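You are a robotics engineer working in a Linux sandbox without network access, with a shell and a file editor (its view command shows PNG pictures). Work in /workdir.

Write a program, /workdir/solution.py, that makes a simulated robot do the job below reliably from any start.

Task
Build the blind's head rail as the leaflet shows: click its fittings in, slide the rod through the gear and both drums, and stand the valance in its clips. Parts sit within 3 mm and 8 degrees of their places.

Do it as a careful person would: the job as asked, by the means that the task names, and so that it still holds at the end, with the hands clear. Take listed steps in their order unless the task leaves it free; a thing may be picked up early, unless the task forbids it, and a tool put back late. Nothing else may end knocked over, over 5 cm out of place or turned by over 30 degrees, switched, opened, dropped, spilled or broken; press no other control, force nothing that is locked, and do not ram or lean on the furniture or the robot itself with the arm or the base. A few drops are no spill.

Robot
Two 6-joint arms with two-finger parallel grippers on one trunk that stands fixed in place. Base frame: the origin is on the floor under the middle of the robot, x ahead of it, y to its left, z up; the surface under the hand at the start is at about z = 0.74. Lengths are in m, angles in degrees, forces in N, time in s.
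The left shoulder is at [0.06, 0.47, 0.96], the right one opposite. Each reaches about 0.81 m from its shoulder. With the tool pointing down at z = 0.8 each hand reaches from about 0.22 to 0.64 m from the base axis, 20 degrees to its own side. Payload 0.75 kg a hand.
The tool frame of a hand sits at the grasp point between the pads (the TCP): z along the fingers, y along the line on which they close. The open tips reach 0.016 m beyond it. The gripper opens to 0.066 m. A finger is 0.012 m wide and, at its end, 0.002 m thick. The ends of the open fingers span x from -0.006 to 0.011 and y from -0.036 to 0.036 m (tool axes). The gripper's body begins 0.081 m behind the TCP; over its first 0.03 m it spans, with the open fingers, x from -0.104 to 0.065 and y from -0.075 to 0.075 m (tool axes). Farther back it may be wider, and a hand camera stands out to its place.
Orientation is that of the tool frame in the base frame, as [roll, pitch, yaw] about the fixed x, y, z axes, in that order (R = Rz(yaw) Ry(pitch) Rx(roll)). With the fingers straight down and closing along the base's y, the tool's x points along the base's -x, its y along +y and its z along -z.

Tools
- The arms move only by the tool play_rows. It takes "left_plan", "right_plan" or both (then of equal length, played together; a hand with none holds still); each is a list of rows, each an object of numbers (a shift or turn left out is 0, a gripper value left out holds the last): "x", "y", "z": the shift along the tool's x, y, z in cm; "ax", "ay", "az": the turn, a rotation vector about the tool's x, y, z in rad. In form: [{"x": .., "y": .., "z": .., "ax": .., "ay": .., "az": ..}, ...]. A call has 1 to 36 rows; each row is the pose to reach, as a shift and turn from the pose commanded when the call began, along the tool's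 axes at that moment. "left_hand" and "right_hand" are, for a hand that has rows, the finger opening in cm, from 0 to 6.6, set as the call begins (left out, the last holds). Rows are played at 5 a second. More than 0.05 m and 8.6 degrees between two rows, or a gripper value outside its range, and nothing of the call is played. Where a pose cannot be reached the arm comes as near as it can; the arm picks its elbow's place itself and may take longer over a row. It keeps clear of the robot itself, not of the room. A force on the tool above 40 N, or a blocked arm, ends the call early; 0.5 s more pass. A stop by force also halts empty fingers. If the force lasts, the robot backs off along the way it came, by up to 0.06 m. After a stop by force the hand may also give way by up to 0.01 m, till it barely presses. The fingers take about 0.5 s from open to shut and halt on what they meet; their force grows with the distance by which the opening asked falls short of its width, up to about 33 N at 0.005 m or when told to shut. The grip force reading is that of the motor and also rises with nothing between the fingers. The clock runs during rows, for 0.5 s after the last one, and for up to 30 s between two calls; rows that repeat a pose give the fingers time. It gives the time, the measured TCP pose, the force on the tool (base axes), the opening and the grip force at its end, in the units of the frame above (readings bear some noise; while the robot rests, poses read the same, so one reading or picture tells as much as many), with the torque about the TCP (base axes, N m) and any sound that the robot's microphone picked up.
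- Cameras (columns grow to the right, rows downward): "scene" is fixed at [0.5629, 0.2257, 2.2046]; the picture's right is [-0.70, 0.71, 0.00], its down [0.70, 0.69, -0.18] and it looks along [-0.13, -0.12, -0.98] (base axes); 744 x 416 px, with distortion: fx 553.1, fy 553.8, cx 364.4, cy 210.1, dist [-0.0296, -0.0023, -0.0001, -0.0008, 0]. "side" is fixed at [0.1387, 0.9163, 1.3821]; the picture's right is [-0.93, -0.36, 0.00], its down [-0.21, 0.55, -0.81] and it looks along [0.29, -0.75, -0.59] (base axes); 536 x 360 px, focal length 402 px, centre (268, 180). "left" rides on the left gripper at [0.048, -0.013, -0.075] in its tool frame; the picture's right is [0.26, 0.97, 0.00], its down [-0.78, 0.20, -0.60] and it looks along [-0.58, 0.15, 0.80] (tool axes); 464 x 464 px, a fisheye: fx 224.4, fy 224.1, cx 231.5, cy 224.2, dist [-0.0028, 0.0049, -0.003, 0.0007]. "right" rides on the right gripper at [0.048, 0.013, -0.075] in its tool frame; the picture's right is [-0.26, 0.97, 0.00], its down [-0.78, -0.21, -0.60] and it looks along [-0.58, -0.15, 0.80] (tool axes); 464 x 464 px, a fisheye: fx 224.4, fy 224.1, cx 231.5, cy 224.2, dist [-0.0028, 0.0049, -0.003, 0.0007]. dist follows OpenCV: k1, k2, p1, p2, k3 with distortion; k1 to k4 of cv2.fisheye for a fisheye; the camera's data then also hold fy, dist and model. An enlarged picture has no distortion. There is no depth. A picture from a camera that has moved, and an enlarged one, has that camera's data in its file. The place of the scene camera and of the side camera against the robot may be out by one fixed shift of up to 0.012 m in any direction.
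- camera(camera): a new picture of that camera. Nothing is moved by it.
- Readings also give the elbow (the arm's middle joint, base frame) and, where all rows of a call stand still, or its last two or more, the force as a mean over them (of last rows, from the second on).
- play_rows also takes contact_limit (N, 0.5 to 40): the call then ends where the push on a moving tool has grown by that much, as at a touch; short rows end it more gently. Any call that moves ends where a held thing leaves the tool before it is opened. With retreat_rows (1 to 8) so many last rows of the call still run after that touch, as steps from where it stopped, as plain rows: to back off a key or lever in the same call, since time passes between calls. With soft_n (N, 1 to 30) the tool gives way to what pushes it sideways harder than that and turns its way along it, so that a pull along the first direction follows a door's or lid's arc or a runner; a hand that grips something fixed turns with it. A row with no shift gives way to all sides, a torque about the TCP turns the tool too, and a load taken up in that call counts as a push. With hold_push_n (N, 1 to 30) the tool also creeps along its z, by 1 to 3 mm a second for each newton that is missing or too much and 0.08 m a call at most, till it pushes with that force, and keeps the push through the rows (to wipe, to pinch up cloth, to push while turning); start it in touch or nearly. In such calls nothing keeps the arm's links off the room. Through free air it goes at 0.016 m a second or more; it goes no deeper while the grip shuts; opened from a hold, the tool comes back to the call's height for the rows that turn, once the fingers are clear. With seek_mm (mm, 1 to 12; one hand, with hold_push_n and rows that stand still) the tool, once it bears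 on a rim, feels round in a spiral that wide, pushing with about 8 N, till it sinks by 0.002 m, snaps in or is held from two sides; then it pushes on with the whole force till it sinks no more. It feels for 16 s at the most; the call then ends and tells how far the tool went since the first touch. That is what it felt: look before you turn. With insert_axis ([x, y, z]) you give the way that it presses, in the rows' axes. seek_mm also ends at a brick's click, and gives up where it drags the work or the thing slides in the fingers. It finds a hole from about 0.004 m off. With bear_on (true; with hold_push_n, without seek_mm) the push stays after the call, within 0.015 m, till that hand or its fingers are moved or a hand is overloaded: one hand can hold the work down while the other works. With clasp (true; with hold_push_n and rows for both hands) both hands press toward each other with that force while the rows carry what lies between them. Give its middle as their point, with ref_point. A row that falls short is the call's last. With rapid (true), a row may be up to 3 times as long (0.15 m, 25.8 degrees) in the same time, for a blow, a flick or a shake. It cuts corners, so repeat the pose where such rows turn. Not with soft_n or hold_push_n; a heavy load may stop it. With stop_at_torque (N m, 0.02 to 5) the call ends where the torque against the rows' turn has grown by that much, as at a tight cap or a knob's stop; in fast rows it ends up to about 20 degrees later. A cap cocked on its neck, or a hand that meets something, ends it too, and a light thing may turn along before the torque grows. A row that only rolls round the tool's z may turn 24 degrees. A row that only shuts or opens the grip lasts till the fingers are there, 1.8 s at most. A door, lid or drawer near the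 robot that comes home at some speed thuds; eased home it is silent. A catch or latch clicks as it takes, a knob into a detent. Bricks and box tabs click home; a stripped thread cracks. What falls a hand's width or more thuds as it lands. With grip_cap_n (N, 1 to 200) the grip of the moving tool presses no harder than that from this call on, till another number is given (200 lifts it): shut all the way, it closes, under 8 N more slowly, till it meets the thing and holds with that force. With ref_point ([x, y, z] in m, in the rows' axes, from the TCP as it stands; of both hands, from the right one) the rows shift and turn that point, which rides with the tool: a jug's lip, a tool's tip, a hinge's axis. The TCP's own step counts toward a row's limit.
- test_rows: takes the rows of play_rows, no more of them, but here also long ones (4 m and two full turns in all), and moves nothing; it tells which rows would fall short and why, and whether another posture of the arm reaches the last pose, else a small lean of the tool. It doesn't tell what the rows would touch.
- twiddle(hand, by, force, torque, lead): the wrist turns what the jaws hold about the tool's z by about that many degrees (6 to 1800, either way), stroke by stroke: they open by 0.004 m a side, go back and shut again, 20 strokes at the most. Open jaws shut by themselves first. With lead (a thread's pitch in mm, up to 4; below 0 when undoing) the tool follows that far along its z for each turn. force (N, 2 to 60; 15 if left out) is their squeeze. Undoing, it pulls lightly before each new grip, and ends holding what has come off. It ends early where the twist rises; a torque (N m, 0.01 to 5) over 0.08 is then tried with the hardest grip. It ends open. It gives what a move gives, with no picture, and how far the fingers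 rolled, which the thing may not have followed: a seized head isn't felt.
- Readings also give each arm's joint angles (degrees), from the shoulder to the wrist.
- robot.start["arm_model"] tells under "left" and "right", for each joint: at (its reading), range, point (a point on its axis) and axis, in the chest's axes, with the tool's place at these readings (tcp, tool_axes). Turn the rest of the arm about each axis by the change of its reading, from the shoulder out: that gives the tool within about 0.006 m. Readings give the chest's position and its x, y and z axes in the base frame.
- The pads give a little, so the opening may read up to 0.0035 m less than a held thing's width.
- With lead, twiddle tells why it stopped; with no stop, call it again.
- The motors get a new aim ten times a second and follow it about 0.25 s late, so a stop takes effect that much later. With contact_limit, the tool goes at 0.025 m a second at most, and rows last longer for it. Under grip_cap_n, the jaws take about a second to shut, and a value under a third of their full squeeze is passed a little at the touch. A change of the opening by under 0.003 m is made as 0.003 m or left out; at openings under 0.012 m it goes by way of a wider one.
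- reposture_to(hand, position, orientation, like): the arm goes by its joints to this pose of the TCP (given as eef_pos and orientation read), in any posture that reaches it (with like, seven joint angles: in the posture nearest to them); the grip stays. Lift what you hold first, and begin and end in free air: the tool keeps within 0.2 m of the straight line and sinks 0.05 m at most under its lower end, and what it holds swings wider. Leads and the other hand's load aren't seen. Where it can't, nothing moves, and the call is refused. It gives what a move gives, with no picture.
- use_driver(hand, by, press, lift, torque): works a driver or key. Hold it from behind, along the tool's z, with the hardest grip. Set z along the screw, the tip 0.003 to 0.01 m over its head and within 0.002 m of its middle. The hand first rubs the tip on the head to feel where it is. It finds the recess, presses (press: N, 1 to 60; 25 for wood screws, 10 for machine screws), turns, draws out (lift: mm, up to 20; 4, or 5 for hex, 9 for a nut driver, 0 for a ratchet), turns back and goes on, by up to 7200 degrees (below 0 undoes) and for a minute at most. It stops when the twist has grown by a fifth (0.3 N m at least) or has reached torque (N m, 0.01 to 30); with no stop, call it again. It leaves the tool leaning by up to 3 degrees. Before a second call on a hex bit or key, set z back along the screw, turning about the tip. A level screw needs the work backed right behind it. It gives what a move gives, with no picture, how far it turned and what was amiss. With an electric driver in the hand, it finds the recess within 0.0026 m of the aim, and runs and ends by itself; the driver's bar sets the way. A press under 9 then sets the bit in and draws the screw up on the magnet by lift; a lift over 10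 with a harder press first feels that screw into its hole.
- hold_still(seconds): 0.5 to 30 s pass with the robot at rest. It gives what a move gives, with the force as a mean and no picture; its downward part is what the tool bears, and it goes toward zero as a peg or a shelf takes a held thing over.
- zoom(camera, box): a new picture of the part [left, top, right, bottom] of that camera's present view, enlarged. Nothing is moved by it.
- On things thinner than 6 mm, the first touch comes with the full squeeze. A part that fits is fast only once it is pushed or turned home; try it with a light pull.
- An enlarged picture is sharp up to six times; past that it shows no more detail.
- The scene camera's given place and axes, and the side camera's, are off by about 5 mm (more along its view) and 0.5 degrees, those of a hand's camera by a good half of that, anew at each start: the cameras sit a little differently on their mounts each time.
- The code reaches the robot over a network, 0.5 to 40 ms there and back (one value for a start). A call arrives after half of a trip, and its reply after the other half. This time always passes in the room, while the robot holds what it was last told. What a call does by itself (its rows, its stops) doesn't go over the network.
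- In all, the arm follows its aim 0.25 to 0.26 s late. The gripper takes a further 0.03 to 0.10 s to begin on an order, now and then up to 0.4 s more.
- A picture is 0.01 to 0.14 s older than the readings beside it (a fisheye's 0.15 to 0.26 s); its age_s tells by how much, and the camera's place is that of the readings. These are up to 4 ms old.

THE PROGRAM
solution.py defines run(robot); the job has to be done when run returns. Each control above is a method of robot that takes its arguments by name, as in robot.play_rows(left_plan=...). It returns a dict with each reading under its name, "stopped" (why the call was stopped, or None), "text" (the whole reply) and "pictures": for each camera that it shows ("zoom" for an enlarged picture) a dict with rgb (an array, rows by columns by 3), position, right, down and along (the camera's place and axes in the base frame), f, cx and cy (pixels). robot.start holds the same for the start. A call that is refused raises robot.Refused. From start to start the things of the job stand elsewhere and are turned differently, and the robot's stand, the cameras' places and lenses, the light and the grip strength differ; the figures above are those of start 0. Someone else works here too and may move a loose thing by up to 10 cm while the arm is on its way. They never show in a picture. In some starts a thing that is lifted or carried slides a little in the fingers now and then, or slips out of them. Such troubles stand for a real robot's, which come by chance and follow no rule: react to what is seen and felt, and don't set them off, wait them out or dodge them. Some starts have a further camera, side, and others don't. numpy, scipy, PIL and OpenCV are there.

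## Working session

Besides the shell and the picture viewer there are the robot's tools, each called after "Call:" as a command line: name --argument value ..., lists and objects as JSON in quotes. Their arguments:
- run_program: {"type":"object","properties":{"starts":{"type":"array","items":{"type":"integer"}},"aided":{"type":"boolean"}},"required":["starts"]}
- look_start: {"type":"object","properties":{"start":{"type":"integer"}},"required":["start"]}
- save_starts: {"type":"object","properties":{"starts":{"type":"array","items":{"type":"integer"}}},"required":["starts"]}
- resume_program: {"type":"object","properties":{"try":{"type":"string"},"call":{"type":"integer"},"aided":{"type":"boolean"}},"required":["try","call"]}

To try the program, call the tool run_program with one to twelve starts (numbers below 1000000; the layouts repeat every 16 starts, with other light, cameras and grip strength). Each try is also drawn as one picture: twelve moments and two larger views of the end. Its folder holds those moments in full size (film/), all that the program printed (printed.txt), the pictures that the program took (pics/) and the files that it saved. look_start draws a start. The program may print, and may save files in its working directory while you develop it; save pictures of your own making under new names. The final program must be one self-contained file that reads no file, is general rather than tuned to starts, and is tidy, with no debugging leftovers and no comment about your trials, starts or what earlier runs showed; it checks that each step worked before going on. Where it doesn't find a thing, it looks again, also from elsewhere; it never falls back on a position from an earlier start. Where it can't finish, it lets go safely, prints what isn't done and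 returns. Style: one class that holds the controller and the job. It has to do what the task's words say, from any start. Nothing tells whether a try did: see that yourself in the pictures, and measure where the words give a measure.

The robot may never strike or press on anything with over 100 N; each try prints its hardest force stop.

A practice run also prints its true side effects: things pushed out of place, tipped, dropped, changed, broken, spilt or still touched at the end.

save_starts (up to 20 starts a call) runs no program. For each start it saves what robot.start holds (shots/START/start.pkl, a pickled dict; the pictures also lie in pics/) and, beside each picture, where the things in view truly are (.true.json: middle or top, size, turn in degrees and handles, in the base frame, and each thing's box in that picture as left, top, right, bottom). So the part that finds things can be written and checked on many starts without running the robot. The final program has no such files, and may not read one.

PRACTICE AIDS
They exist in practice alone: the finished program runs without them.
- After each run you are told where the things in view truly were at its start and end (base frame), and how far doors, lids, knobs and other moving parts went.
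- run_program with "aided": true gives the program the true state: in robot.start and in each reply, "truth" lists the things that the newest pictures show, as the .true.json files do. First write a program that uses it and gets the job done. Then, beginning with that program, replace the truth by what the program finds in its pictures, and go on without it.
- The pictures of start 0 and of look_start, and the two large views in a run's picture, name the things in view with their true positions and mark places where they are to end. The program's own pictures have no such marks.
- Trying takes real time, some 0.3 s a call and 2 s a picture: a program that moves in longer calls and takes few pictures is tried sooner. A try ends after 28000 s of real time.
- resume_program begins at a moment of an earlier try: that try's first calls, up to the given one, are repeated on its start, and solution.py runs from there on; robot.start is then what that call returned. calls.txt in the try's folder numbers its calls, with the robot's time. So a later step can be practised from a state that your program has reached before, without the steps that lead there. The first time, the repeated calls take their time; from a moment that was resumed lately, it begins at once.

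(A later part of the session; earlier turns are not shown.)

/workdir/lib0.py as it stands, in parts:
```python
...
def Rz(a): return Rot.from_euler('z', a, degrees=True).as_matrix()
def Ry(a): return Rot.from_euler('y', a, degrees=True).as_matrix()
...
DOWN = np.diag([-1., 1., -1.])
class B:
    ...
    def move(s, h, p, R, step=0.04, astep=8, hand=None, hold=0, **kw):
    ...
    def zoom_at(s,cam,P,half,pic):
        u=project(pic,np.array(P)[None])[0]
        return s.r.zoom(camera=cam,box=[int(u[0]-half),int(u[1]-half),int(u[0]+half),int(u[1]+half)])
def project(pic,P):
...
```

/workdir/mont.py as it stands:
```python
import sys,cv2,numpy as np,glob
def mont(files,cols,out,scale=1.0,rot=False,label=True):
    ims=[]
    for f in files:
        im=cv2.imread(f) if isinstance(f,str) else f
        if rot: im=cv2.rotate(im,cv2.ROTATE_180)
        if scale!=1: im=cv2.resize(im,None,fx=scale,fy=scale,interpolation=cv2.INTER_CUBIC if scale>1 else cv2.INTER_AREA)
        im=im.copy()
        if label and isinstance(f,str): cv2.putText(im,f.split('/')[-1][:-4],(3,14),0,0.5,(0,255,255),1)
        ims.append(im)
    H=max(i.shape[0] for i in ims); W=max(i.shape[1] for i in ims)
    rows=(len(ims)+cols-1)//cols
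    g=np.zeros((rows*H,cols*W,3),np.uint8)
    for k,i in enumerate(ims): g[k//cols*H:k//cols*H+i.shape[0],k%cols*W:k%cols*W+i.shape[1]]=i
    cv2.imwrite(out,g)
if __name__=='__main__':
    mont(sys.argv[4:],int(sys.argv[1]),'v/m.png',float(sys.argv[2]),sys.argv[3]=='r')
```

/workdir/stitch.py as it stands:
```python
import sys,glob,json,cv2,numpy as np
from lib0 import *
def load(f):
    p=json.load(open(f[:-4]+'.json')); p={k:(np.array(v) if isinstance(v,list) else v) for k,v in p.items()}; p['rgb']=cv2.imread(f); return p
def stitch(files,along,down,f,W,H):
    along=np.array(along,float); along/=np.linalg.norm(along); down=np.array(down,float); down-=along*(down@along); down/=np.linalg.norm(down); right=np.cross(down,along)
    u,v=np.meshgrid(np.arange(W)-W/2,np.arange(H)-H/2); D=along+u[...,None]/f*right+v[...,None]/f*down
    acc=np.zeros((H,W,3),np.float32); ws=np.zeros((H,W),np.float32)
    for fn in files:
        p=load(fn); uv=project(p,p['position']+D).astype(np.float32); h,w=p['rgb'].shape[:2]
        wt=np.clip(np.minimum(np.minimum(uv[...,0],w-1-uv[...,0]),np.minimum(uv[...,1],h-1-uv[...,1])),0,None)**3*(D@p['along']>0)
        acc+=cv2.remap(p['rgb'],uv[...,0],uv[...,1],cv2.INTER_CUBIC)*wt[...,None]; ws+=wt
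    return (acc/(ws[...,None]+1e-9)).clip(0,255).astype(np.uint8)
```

View /workdir/v/m.png

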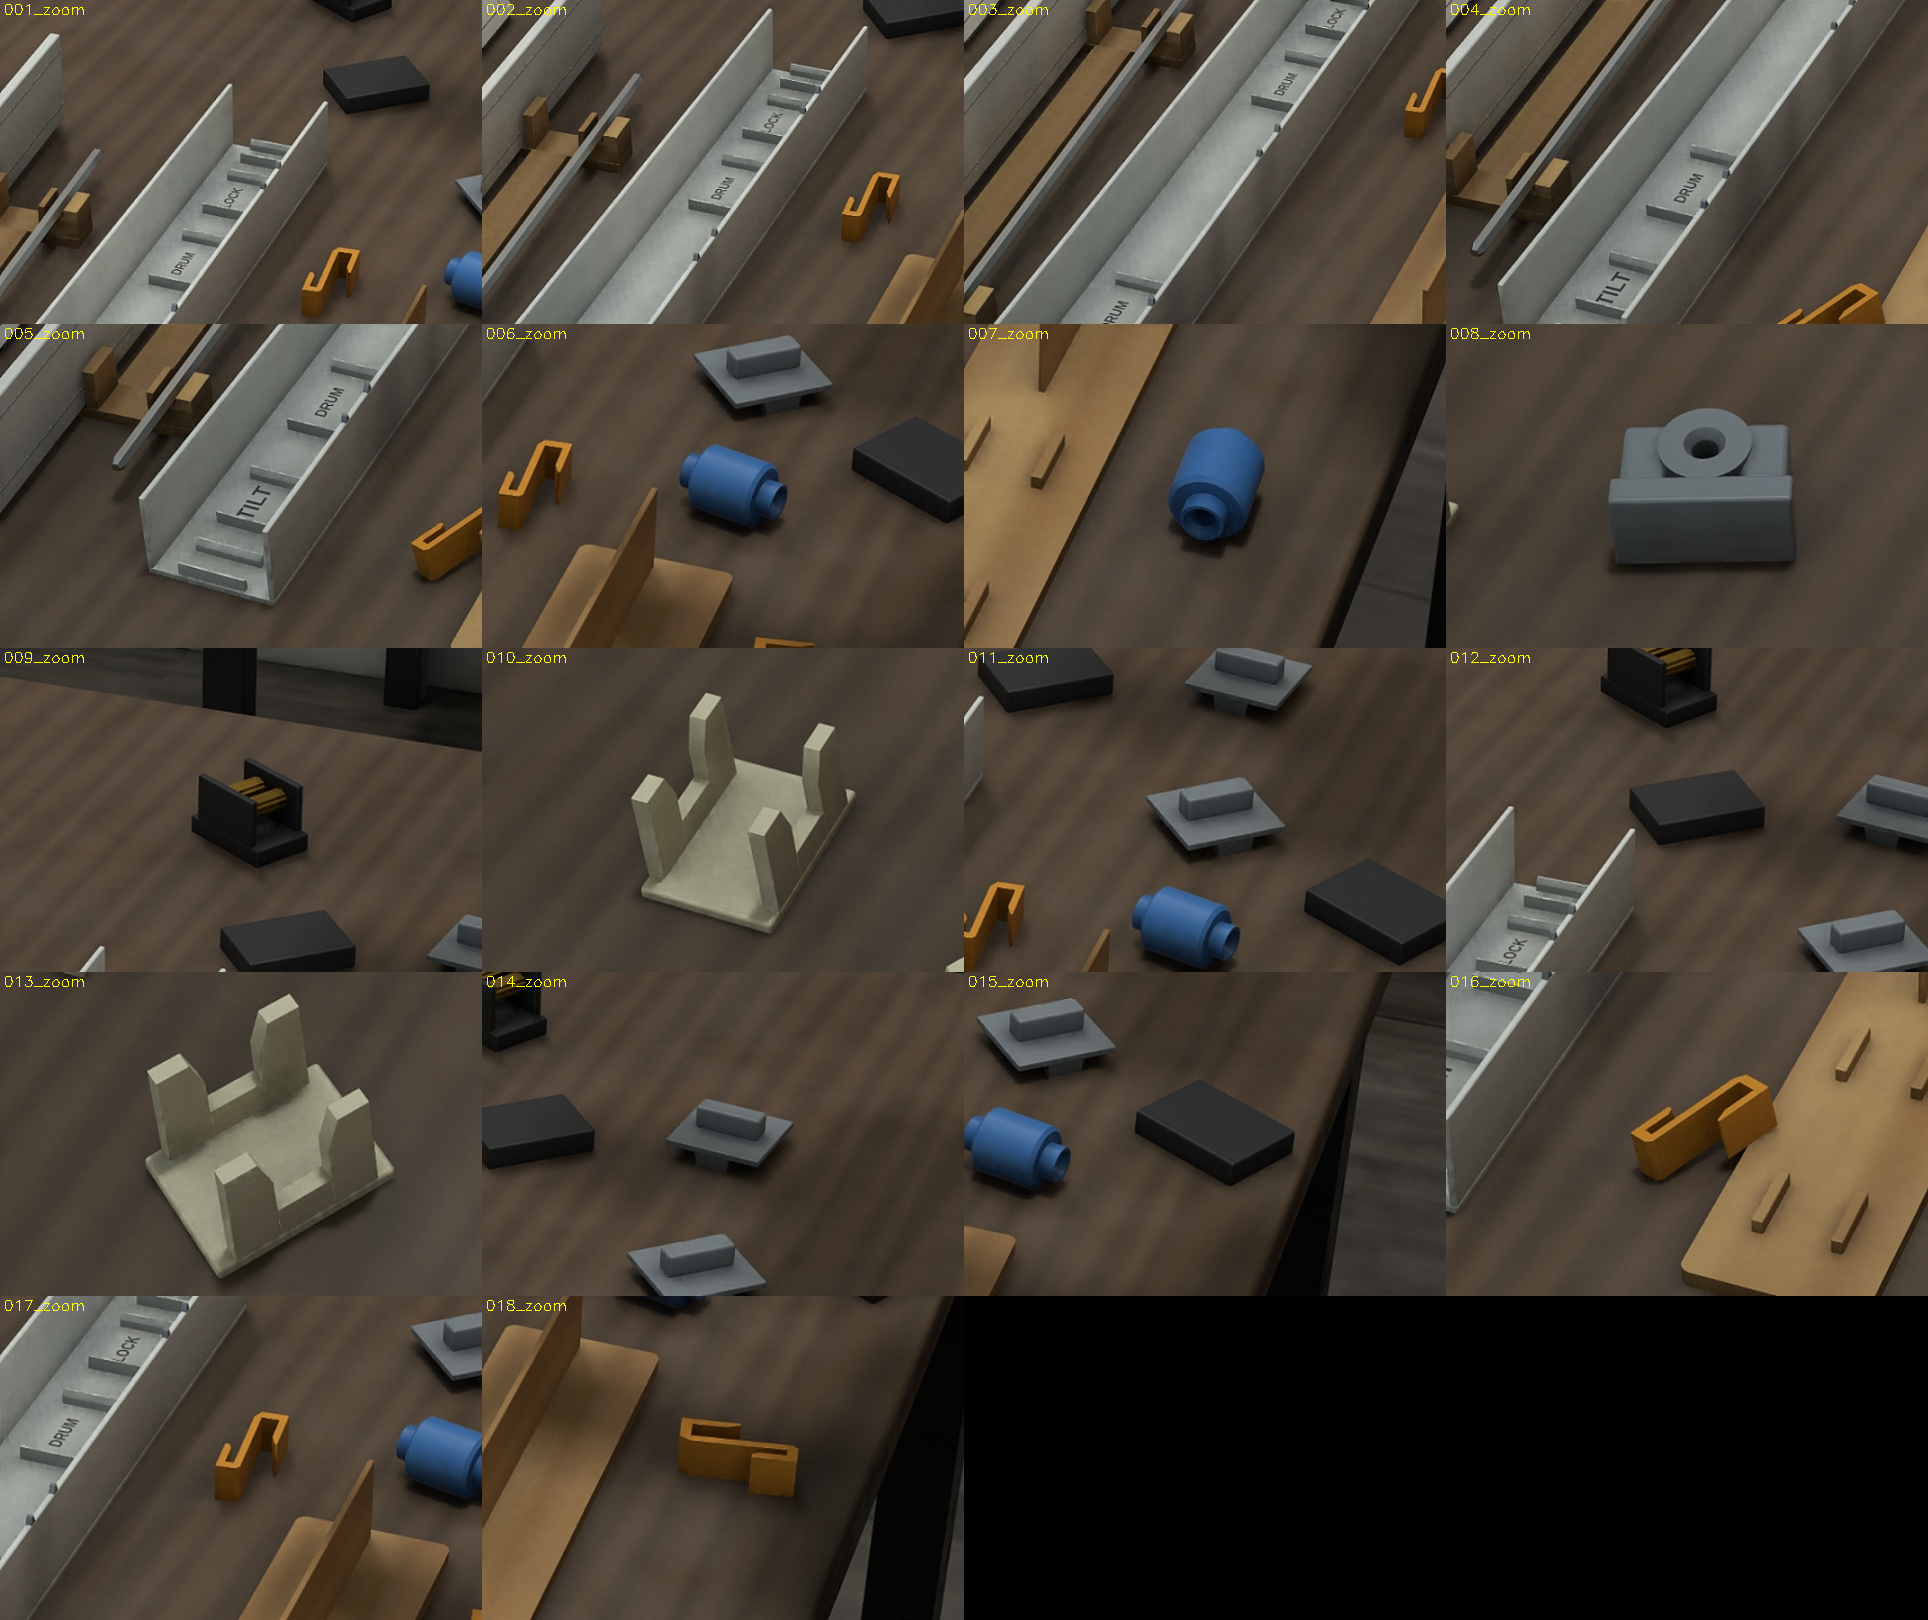

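```bash
cd /workdir; cat lib0.py > solution.py; cat >> solution.py <<'E'
import time,os
def run(robot):
    t0=time.time(); print(os.getcwd(),os.cpu_count(),os.uname())
    b=B(robot)
    T=robot.start['truth']
    seen=set()
    b.move('right',[0.3,-0.35,1.0],DOWN); b.move('left',[0.3,0.35,1.0],DOWN)
    for t in T:
        n=t['name']
        if n in seen or n in('head rail','tilt rod','valance'): continue
        c=np.array(t['centre'])
        if n=='valance clip' and t['tilt']!=90: continue
        seen.add(n)
        h='left' if c[1]>0.05 else 'right'
        for yaw,pitch in ((0,0),(0,-25),(70 if h=='right' else -70,-25)):
            R=Rz(yaw)@Ry(pitch)@DOWN
            b.move(h,[c[0],c[1],0.9],R)
            p=c-R@np.array([0.0 if pitch==0 else 0.0,0,0.07])
            if pitch==0: p=c+R@np.array([-0.048,0,-0.07])
            t1=time.time()
            b.move(h,p,R,hold=3)
            t2=time.time()
            pic=robot.camera(camera=h)['pictures'][h]
            t3=time.time()
            b.zoom_at(h,c,62,pic)
            print(n,h,round(t2-t1,2),round(t3-t2,2),round(time.time()-t3,2))
        b.move(h,[c[0],c[1],0.95],DOWN)
        b.move(h,[0.3,0.35 if h=='left' else -0.35,1.0],DOWN)
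    print(time.time()-t0)
E
```

```text
(no output)
```

Call:
run_program --starts '[0]' --aided true

```text
start 0: the program ran to its end; ended at 112 s after 100 calls; force stops 0; side effects: none; picture: runs/007_start0/film.png
truly, at the start (base frame, m): head rail middle [0.52, 0.11, 0.761], turned -90.0 degrees; ladder drum middle [0.374, -0.014, 0.753], turned 166.0 degrees; ladder drum middle [0.318, 0.22, 0.753], turned -87.0 degrees; tilt rod middle [0.59, 0.122, 0.759], turned -87.0 degrees; valance middle [0.633, 0.124, 0.772], turned -87.0 degrees; tilt gear middle [0.423, 0.43, 0.753], turned -68.0 degrees; cord lock middle [0.546, -0.302, 0.756], turned -121.0 degrees; drum cradle middle [0.508, 0.479, 0.757], turned 2.0 degrees; drum cover middle [0.388, -0.107, 0.75], turned -49.0 degrees; end plate middle [0.493, -0.199, 0.745], turned 130.0 degrees; drum cradle middle [0.412, 0.539, 0.757], turned -33.0 degrees; drum cover middle [0.406, -0.225, 0.75], turned 82.0 degrees; end plate middle [0.307, -0.063, 0.745], turned 61.0 degrees; valance clip middle [0.43, 0.279, 0.751], turned 1.0 degrees; valance clip middle [0.448, 0.006, 0.748], turned -170.0 degrees; valance clip middle [0.315, 0.088, 0.748], turned -75.0 degrees
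truly, at the end (base frame, m): head rail middle [0.52, 0.11, 0.761], turned -90.0 degrees; ladder drum middle [0.374, -0.014, 0.753], turned 166.0 degrees; ladder drum middle [0.318, 0.22, 0.753], turned -87.0 degrees; tilt rod middle [0.59, 0.122, 0.759], turned -87.0 degrees; valance middle [0.633, 0.124, 0.772], turned -87.0 degrees; tilt gear middle [0.423, 0.43, 0.753], turned -68.0 degrees; cord lock middle [0.546, -0.302, 0.756], turned -121.0 degrees; drum cradle middle [0.508, 0.479, 0.757], turned 2.0 degrees; drum cover middle [0.388, -0.107, 0.75], turned -49.0 degrees; end plate middle [0.493, -0.199, 0.745], turned 130.0 degrees; drum cradle middle [0.412, 0.539, 0.757], turned -33.0 degrees; drum cover middle [0.406, -0.225, 0.75], turned 82.0 degrees; end plate middle [0.307, -0.063, 0.745], turned 61.0 degrees; valance clip middle [0.43, 0.279, 0.751], turned 1.0 degrees; valance clip middle [0.448, 0.006, 0.748], turned -170.0 degrees; valance clip middle [0.315, 0.088, 0.748], turned -75.0 degrees
/workdir/runs/007_start0 2 posix.uname_result(sysname='Linux', nodename='vm', release='7.3.0-fc-v793', version='#1 SMP PREEMPT_DYNAMIC Tue Jan  1 00:00:00 UTC 1980', machine='x86_64')
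ladder drum right 2.25 1.16 0.74
ladder drum right 1.44 1.13 0.71
ladder drum right 1.92 1.88 0.8
tilt gear left 1.61 1.55 0.7
tilt gear left 1.39 1.77 0.68
tilt gear left 1.57 1.17 0.85
cord lock right 1.48 1.15 0.71
cord lock right 2.02 1.12 0.8
cord lock right 1.54 1.7 0.68
drum cradle left 1.83 1.18 0.73
drum cradle left 1.42 1.18 0.74
drum cradle left 2.01 1.06 0.74
drum cover right 1.25 1.14 0.64
drum cover right 1.84 1.1 0.77
drum cover right 1.6 1.67 0.73
end plate right 2.29 1.23 0.68
end plate right 1.78 1.16 0.73
end plate right 2.32 1.39 0.77
valance clip right 0.84 1.18 0.8
valance clip right 1.57 1.56 0.65
valance clip right 1.49 1.19 0.73
151.48779034614563
```

```bash
cd /workdir; uname -a; d=$(ls -d runs/* | tail -1); python3 mont.py 6 0.7 r $(ls $d/pics/0*zoom.png | grep -v 000_)
```

```text
Linux vm 7.3.0-fc-v793 #1 SMP PREEMPT_DYNAMIC Tue Jan  1 00:00:00 UTC 1980 x86_64 GNU/Linux
```

View /workdir/v/m.png

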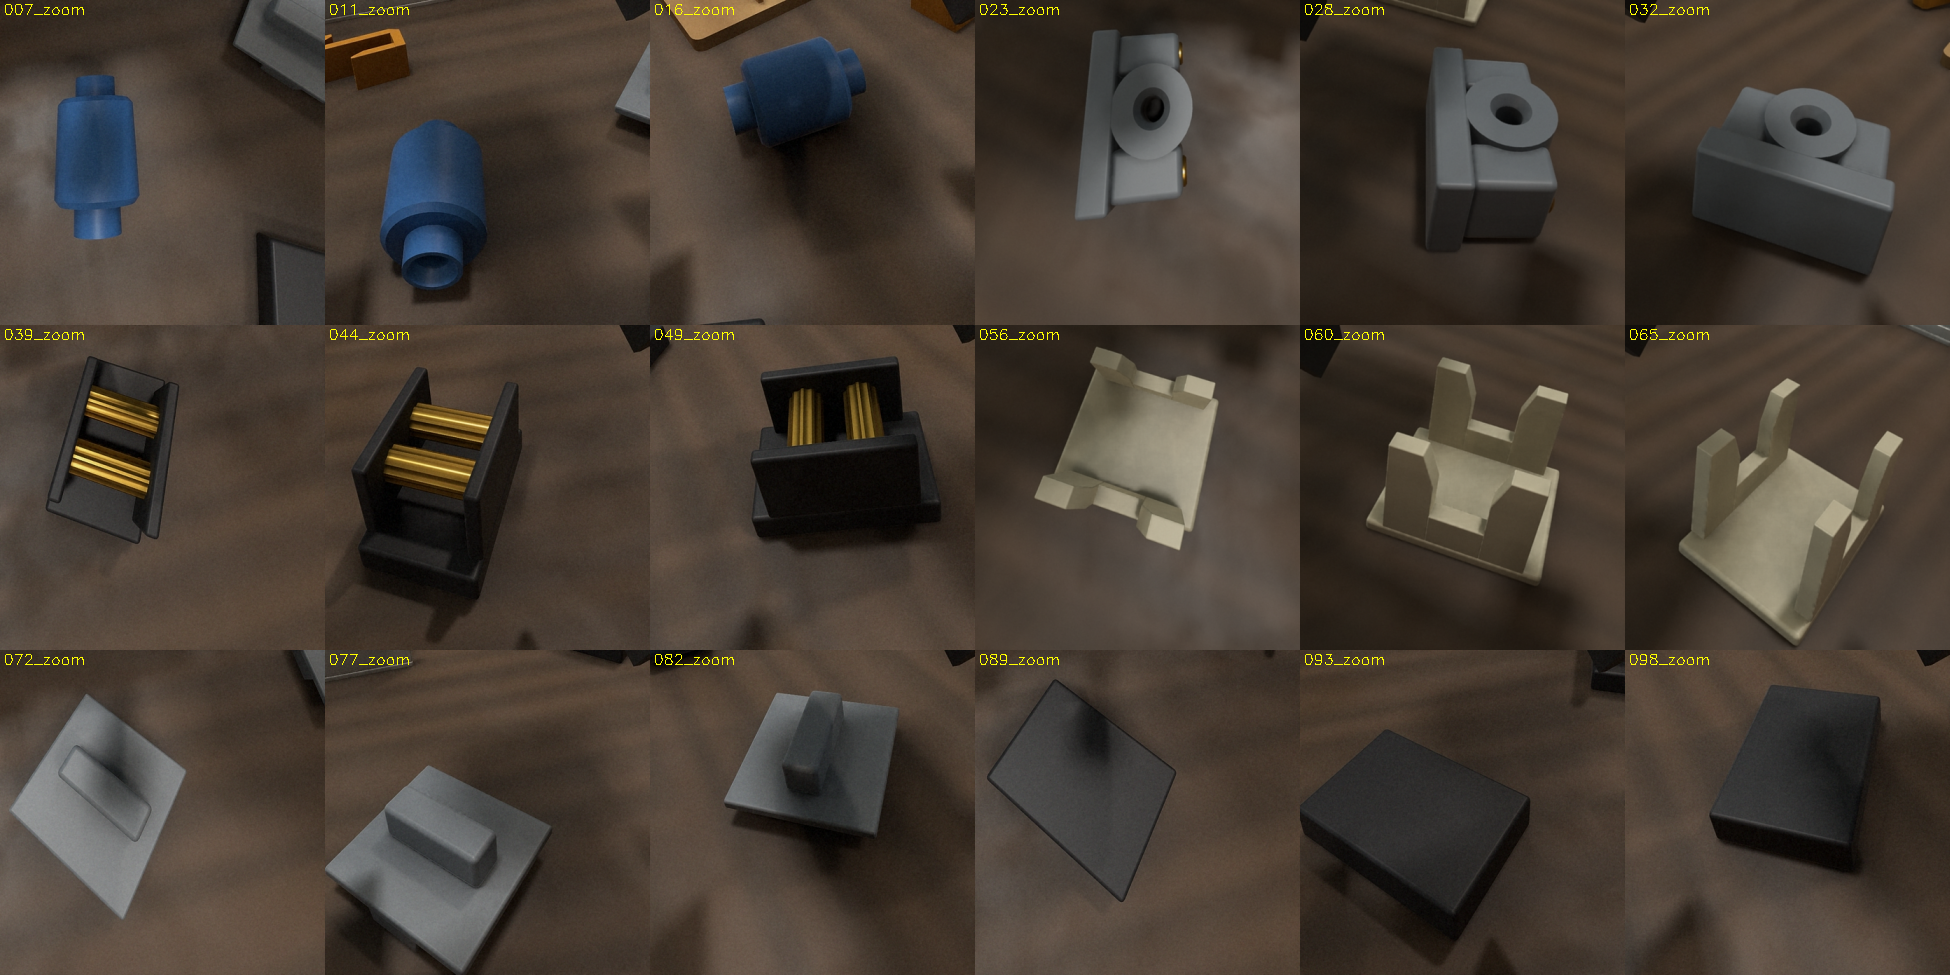

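```bash
cd /workdir; cat lib0.py > solution.py; cat >> solution.py <<'E'
import time,os,pickle
def run(robot):
    t0=time.time(); print(time.ctime())
    b=B(robot)
    T={t['name']:t for t in robot.start['truth']}
    b.move('right',[0.25,-0.5,1.0],DOWN); b.move('left',[0.3,0.6,1.05],DOWN)
    pic=robot.camera(camera='scene')['pictures']['scene']
    c=np.array(T['head rail']['centre'])
    for dy in (-0.16,0,0.16):
        b.zoom_at('scene',c+[0.04,dy,0],36,pic)
    log=[]
    for h,dys in (('left',(0.2,0.12,0.0)),('right',(-0.2,-0.12))):
        for dy in dys:
            for yaw,pitch,dx in ((0,0,0.045),(0,-25,0.0),(-80 if h=='left' else 80,-15,0)):
                R=Rz(yaw)@Ry(pitch)@DOWN
                p=c+[dx,dy,0.1]
                b.move(h,p,R,hold=3)
                r=robot.camera(camera=h); pic=r['pictures'][h]
                z=b.zoom_at(h,c+[0,dy,0],80,pic)
                log.append((h,b.last,pic,z['pictures']['zoom']))
        b.move(h,[0.3,0.6 if h=='left' else -0.5,1.05],DOWN)
    pickle.dump((robot.start,log),open('log.pkl','wb'))
    print(time.time()-t0)
E
```

```text
(no output)
```

Call:
run_program --starts '[1,4,9]' --aided true

```text
start 1: the program ran to its end; ended at 56 s after 53 calls; force stops 0; side effects: none; picture: runs/008_start1/film.png
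truly, at the start (base frame, m): head rail middle [0.432, 0.08, 0.761], turned -90.0 degrees; ladder drum middle [0.267, 0.5, 0.753], turned 69.0 degrees; ladder drum middle [0.345, -0.011, 0.753], turned 161.0 degrees; tilt rod middle [0.493, 0.119, 0.759], turned -90.0 degrees; valance middle [0.536, 0.119, 0.772], turned -90.0 degrees; tilt gear middle [0.341, 0.539, 0.753], turned 69.0 degrees; cord lock middle [0.265, -0.087, 0.756], turned -141.0 degrees; drum cradle middle [0.539, 0.409, 0.757], turned -53.0 degrees; drum cover middle [0.368, -0.186, 0.75], turned -90.0 degrees; end plate middle [0.277, -0.297, 0.745], turned 101.0 degrees; drum cradle middle [0.222, 0.652, 0.757], turned 105.0 degrees; drum cover middle [0.433, -0.207, 0.75], turned 106.0 degrees; end plate middle [0.583, -0.188, 0.745], turned 9.0 degrees; valance clip middle [0.21, 0.101, 0.748], turned -105.0 degrees; valance clip middle [0.568, -0.074, 0.748], turned 16.0 degrees; valance clip middle [0.243, 0.36, 0.748], turned 126.0 degrees
truly, at the end (base frame, m): head rail middle [0.432, 0.08, 0.761], turned -90.0 degrees; ladder drum middle [0.267, 0.5, 0.753], turned 69.0 degrees; ladder drum middle [0.345, -0.011, 0.753], turned 161.0 degrees; tilt rod middle [0.493, 0.119, 0.759], turned -90.0 degrees; valance middle [0.536, 0.119, 0.772], turned -90.0 degrees; tilt gear middle [0.341, 0.539, 0.753], turned 69.0 degrees; cord lock middle [0.265, -0.087, 0.756], turned -141.0 degrees; drum cradle middle [0.539, 0.409, 0.757], turned -53.0 degrees; drum cover middle [0.368, -0.186, 0.75], turned -90.0 degrees; end plate middle [0.277, -0.297, 0.745], turned 101.0 degrees; drum cradle middle [0.222, 0.652, 0.757], turned 105.0 degrees; drum cover middle [0.433, -0.207, 0.75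], turned 106.0 degrees; end plate middle [0.583, -0.188, 0.745], turned 9.0 degrees; valance clip middle [0.21, 0.101, 0.748], turned -105.0 degrees; valance clip middle [0.568, -0.074, 0.748], turned 16.0 degrees; valance clip middle [0.243, 0.36, 0.748], turned 126.0 degrees
Sat Dec 26 12:38:47 2026
78.74395871162415

start 4: the program ran to its end; ended at 56 s after 53 calls; force stops 0; side effects: none; picture: runs/008_start4/film.png
truly, at the start (base frame, m): head rail middle [0.52, 0.16, 0.761], turned -90.0 degrees; ladder drum middle [0.445, 0.114, 0.753], turned 165.0 degrees; ladder drum middle [0.354, 0.373, 0.759], turned -63.0 degrees; tilt rod middle [0.589, 0.171, 0.759], turned -89.0 degrees; valance middle [0.632, 0.172, 0.772], turned -89.0 degrees; tilt gear middle [0.358, 0.513, 0.753], turned -139.0 degrees; cord lock middle [0.587, -0.107, 0.756], turned 169.0 degrees; drum cradle middle [0.462, 0.497, 0.757], turned -29.0 degrees; drum cover middle [0.426, -0.022, 0.75], turned -113.0 degrees; end plate middle [0.422, -0.102, 0.745], turned -8.0 degrees; drum cradle middle [0.454, 0.231, 0.757], turned 176.0 degrees; drum cover middle [0.387, -0.175, 0.75], turned 53.0 degrees; end plate middle [0.511, -0.221, 0.745], turned -6.0 degrees; valance clip middle [0.338, 0.319, 0.751], turned -177.0 degrees; valance clip middle [0.292, 0.372, 0.748], turned 26.0 degrees; valance clip middle [0.312, 0.146, 0.748], turned 39.0 degrees
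truly, at the end (base frame, m): head rail middle [0.52, 0.16, 0.761], turned -90.0 degrees; ladder drum middle [0.445, 0.114, 0.753], turned 165.0 degrees; ladder drum middle [0.354, 0.373, 0.759], turned -63.0 degrees; tilt rod middle [0.589, 0.171, 0.759], turned -89.0 degrees; valance middle [0.632, 0.172, 0.772], turned -89.0 degrees; tilt gear middle [0.358, 0.513, 0.753], turned -139.0 degrees; cord lock middle [0.587, -0.107, 0.756], turned 169.0 degrees; drum cradle middle [0.462, 0.497, 0.757], turned -29.0 degrees; drum cover middle [0.426, -0.022, 0.75], turned -113.0 degrees; end plate middle [0.422, -0.102, 0.745], turned -8.0 degrees; drum cradle middle [0.454, 0.231, 0.757], turned 176.0 degrees; drum cover middle [0.387, -0.175, 0.75], turned 53.0 degrees; end plate middle [0.511, -0.221, 0.745], turned -6.0 degrees; valance clip middle [0.338, 0.319, 0.751], turned -177.0 degrees; valance clip middle [0.292, 0.372, 0.748], turned 26.0 degrees; valance clip middle [0.312, 0.146, 0.748], turned 39.0 degrees
Sat Dec 26 12:38:48 2026
80.82886910438538

start 9: the program ran to its end; ended at 55 s after 53 calls; force stops 0; side effects: none; picture: runs/008_start9/film.png
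truly, at the start (base frame, m): head rail middle [0.42, 0.11, 0.761], turned -90.0 degrees; ladder drum middle [0.217, 0.189, 0.753], turned -3.0 degrees; ladder drum middle [0.347, 0.081, 0.753], turned 128.0 degrees; tilt rod middle [0.497, 0.158, 0.759], turned -89.0 degrees; valance middle [0.54, 0.158, 0.772], turned -89.0 degrees; tilt gear middle [0.276, 0.386, 0.753], turned 0.0 degrees; cord lock middle [0.302, -0.23, 0.756], turned -47.0 degrees; drum cradle middle [0.389, 0.41, 0.757], turned 128.0 degrees; drum cover middle [0.31, -0.02, 0.75], turned 84.0 degrees; end plate middle [0.456, -0.314, 0.745], turned 157.0 degrees; drum cradle middle [0.572, 0.424, 0.757], turned -93.0 degrees; drum cover middle [0.438, -0.202, 0.75], turned -175.0 degrees; end plate middle [0.499, -0.135, 0.745], turned 8.0 degrees; valance clip middle [0.316, 0.28, 0.752], turned -15.0 degrees; valance clip middle [0.217, -0.025, 0.748], turned 172.0 degrees; valance clip middle [0.332, -0.113, 0.748], turned -150.0 degrees
truly, at the end (base frame, m): head rail middle [0.42, 0.11, 0.761], turned -90.0 degrees; ladder drum middle [0.217, 0.189, 0.753], turned -3.0 degrees; ladder drum middle [0.347, 0.081, 0.753], turned 128.0 degrees; tilt rod middle [0.497, 0.158, 0.759], turned -89.0 degrees; valance middle [0.54, 0.158, 0.772], turned -89.0 degrees; tilt gear middle [0.276, 0.386, 0.753], turned 0.0 degrees; cord lock middle [0.302, -0.23, 0.756], turned -47.0 degrees; drum cradle middle [0.389, 0.41, 0.757], turned 128.0 degrees; drum cover middle [0.31, -0.02, 0.75], turned 84.0 degrees; end plate middle [0.456, -0.314, 0.745], turned 157.0 degrees; drum cradle middle [0.572, 0.424, 0.757], turned -93.0 degrees; drum cover middle [0.438, -0.202, 0.75], turned -175.0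 degrees; end plate middle [0.499, -0.135, 0.745], turned 8.0 degrees; valance clip middle [0.316, 0.28, 0.752], turned -15.0 degrees; valance clip middle [0.217, -0.025, 0.748], turned 172.0 degrees; valance clip middle [0.332, -0.113, 0.748], turned -150.0 degrees
Sat Dec 26 12:38:46 2026
77.98443627357483
```

```bash
cd /workdir; ls runs; d=$(ls -d runs/*start1 | tail -1); python3 mont.py 5 0.85 r $(ls $d/pics/0*zoom.png | tail -15)
```

```text
002_start0
003_start4
004_start4
005_start4
006_start0
007_start0
008_start1
008_start4
008_start9
```

View /workdir/v/m.png

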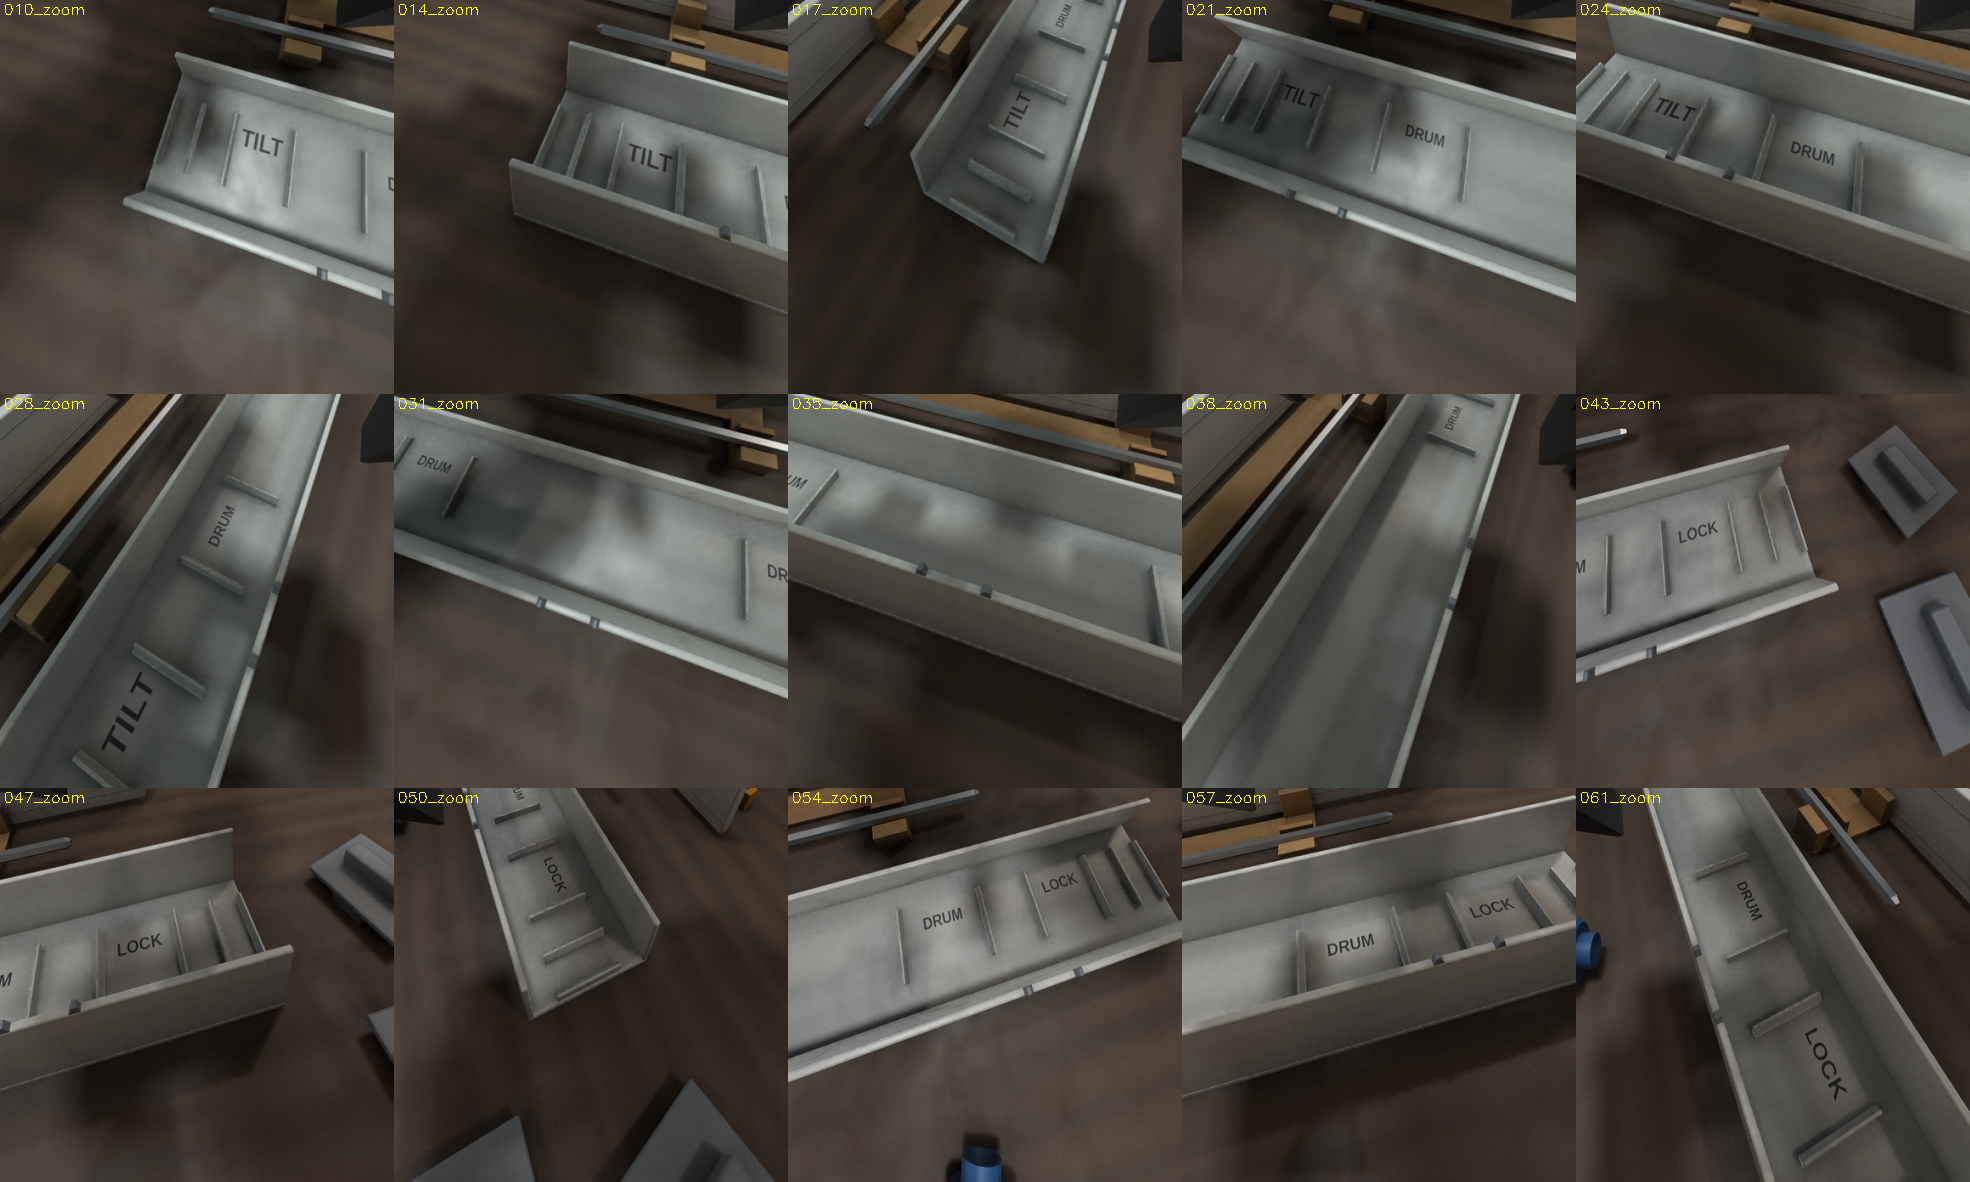

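```bash
cd /workdir; cat > rect.py <<'E'
from stitch import *
def rectify(pics,O,ex,ey,xr,yr,res):
    xs=np.arange(xr[0],xr[1],res); ys=np.arange(yr[1],yr[0],-res)
    X,Y=np.meshgrid(xs,ys); P=np.array(O)+X[...,None]*np.array(ex)+Y[...,None]*np.array(ey)
    acc=np.zeros(X.shape+(3,),np.float32); ws=np.zeros(X.shape,np.float32)
    for p in pics:
        uv=project(p,P).astype(np.float32); h,w=p['rgb'].shape[:2]
        wt=np.clip(np.minimum(np.minimum(uv[...,0],w-1-uv[...,0]),np.minimum(uv[...,1],h-1-uv[...,1])),0,None)**3
        acc+=cv2.remap(p['rgb'],uv[...,0],uv[...,1],cv2.INTER_CUBIC)*wt[...,None]; ws+=wt
    im=(acc/(ws[...,None]+1e-9)).clip(0,255).astype(np.uint8)
    return im,xs,ys
def grid(im,xs,ys,step=0.01,lab=2):
    res=xs[1]-xs[0]
    for k in range(int(np.ceil(xs[0]/step)),int(xs[-1]/step)+1):
        u=int(round((k*step-xs[0])/res)); cv2.line(im,(u,0),(u,8),(0,255,255),1); cv2.line(im,(u,im.shape[0]-8),(u,im.shape[0]),(0,255,255),1)
        if k%lab==0: cv2.putText(im,str(int(round(k*step*1000))),(u-12,22),0,0.4,(0,255,255),1)
    for k in range(int(np.ceil(ys[-1]/step)),int(ys[0]/step)+1):
        v=int(round((ys[0]-k*step)/res)); cv2.line(im,(0,v),(8,v),(0,255,255),1)
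        if k%lab==0: cv2.putText(im,str(int(round(k*step*1000))),(10,v+4),0,0.4,(0,255,255),1)
    return im
E
python3 -c "
from rect import *
out=[]
for s,c in ((1,[0.432,0.08]),(9,[0.42,0.11])):
    fs=sorted(glob.glob(f'runs/008_start{s}/pics/*zoom.png'))[:3]
    im,xs,ys=rectify([load(f) for f in fs],[c[0],c[1],0.746],[0,-1,0],[1,0,0],(-0.25,0.25),(-0.045,0.135),0.00025)
    out.append(grid(im,xs,ys))
cv2.imwrite('v/m.png',np.vstack(out))"
```

```text
(no output)
```

View /workdir/v/m.png

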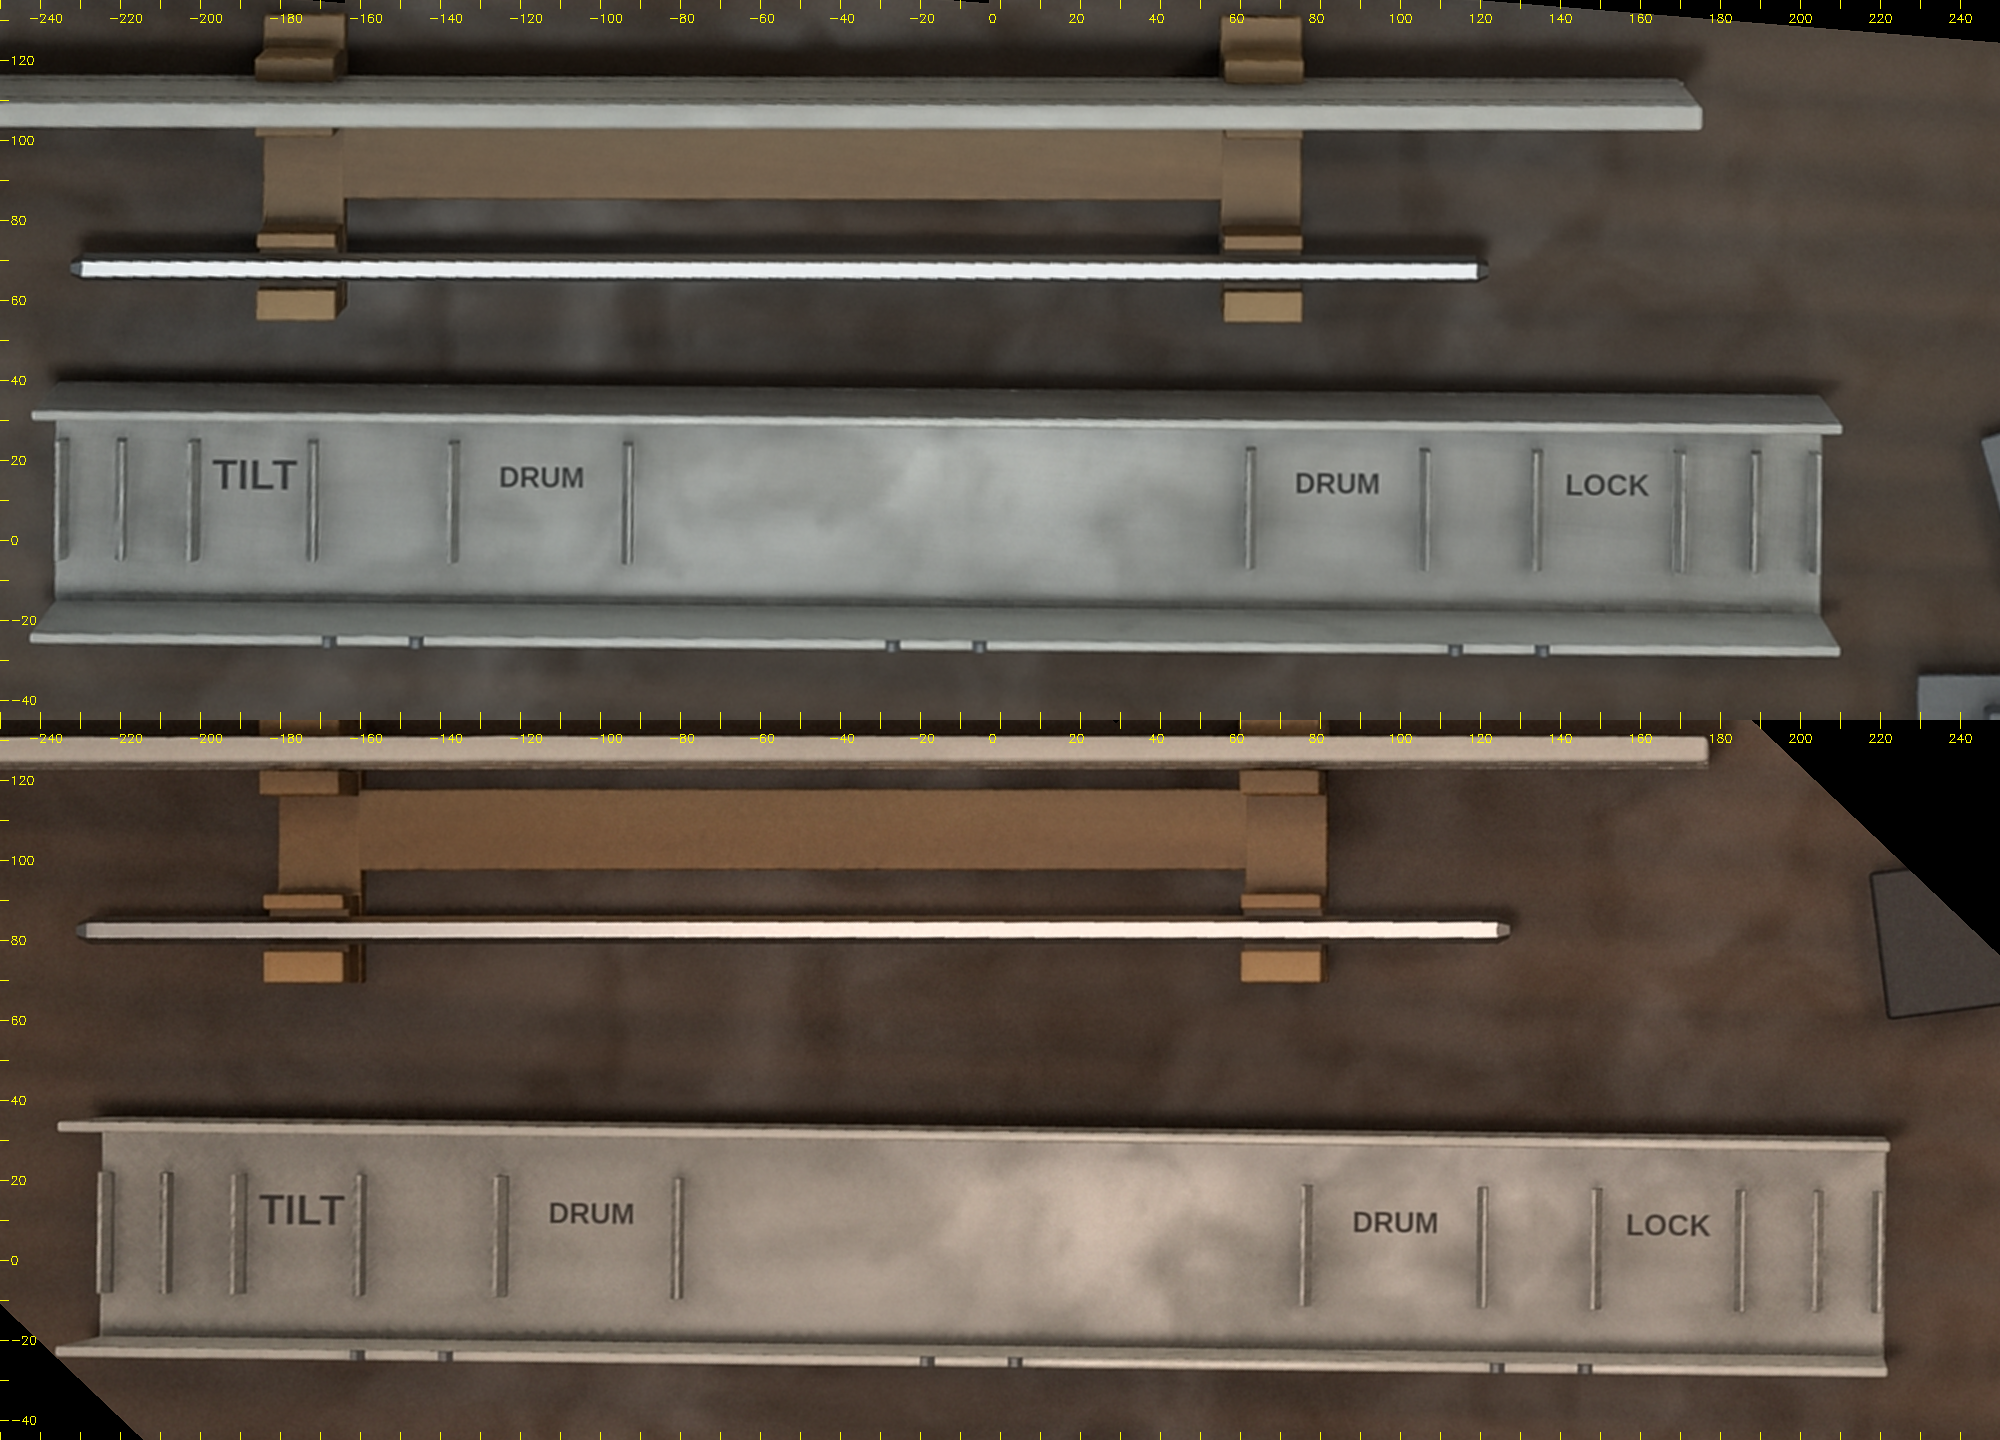

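```bash
cd /workdir; cat lib0.py > solution.py; cat >> solution.py <<'E'
import time,os,pickle
def run(robot):
    b=B(robot)
    log=[]
    b.move('right',[0.25,-0.4,1.0],DOWN)
    side=robot.start['pictures']['side']
    for yaw,w in ((-68,6.6),(-68,0),(-158,0),(-158,6.6),(22,3.0),(-110,3.0)):
        b.move('left',[0.35,0.4,0.93],Rz(yaw)@DOWN,hand=w,hold=6)
        print(yaw,b.last['left_grip_width'],b.last['left_finger_force'])
        z=b.zoom_at('side',[0.35,0.4,0.99],60,side)
        z2=b.zoom_at('side',[0.35,0.4,0.94],30,side)
        log.append((b.last,z['pictures']['zoom'],z2['pictures']['zoom']))
    # fingers against the bright leaflet and rail
    b.move('right',[0.3,-0.3,1.05],DOWN)
    b.move('left',[0.55,0.13,1.0],Ry(-25)@DOWN)
    b.move('left',[0.66,0.13,0.93],Ry(-25)@DOWN)
    for w in (6.6,5,3.5,2,1,0):
        b.move('left',*b.cmd['left'],hand=w,hold=6)
        p=robot.camera(camera='left')['pictures']['left']
        z=robot.zoom(camera='left',box=[110,110,350,350])['pictures']['zoom']
        print(w,b.last['left_grip_width'],b.last['left_finger_force'])
        log.append((b.last,p,z))
    pickle.dump((robot.start,log),open('log.pkl','wb'))
E
```

```text
(no output)
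```

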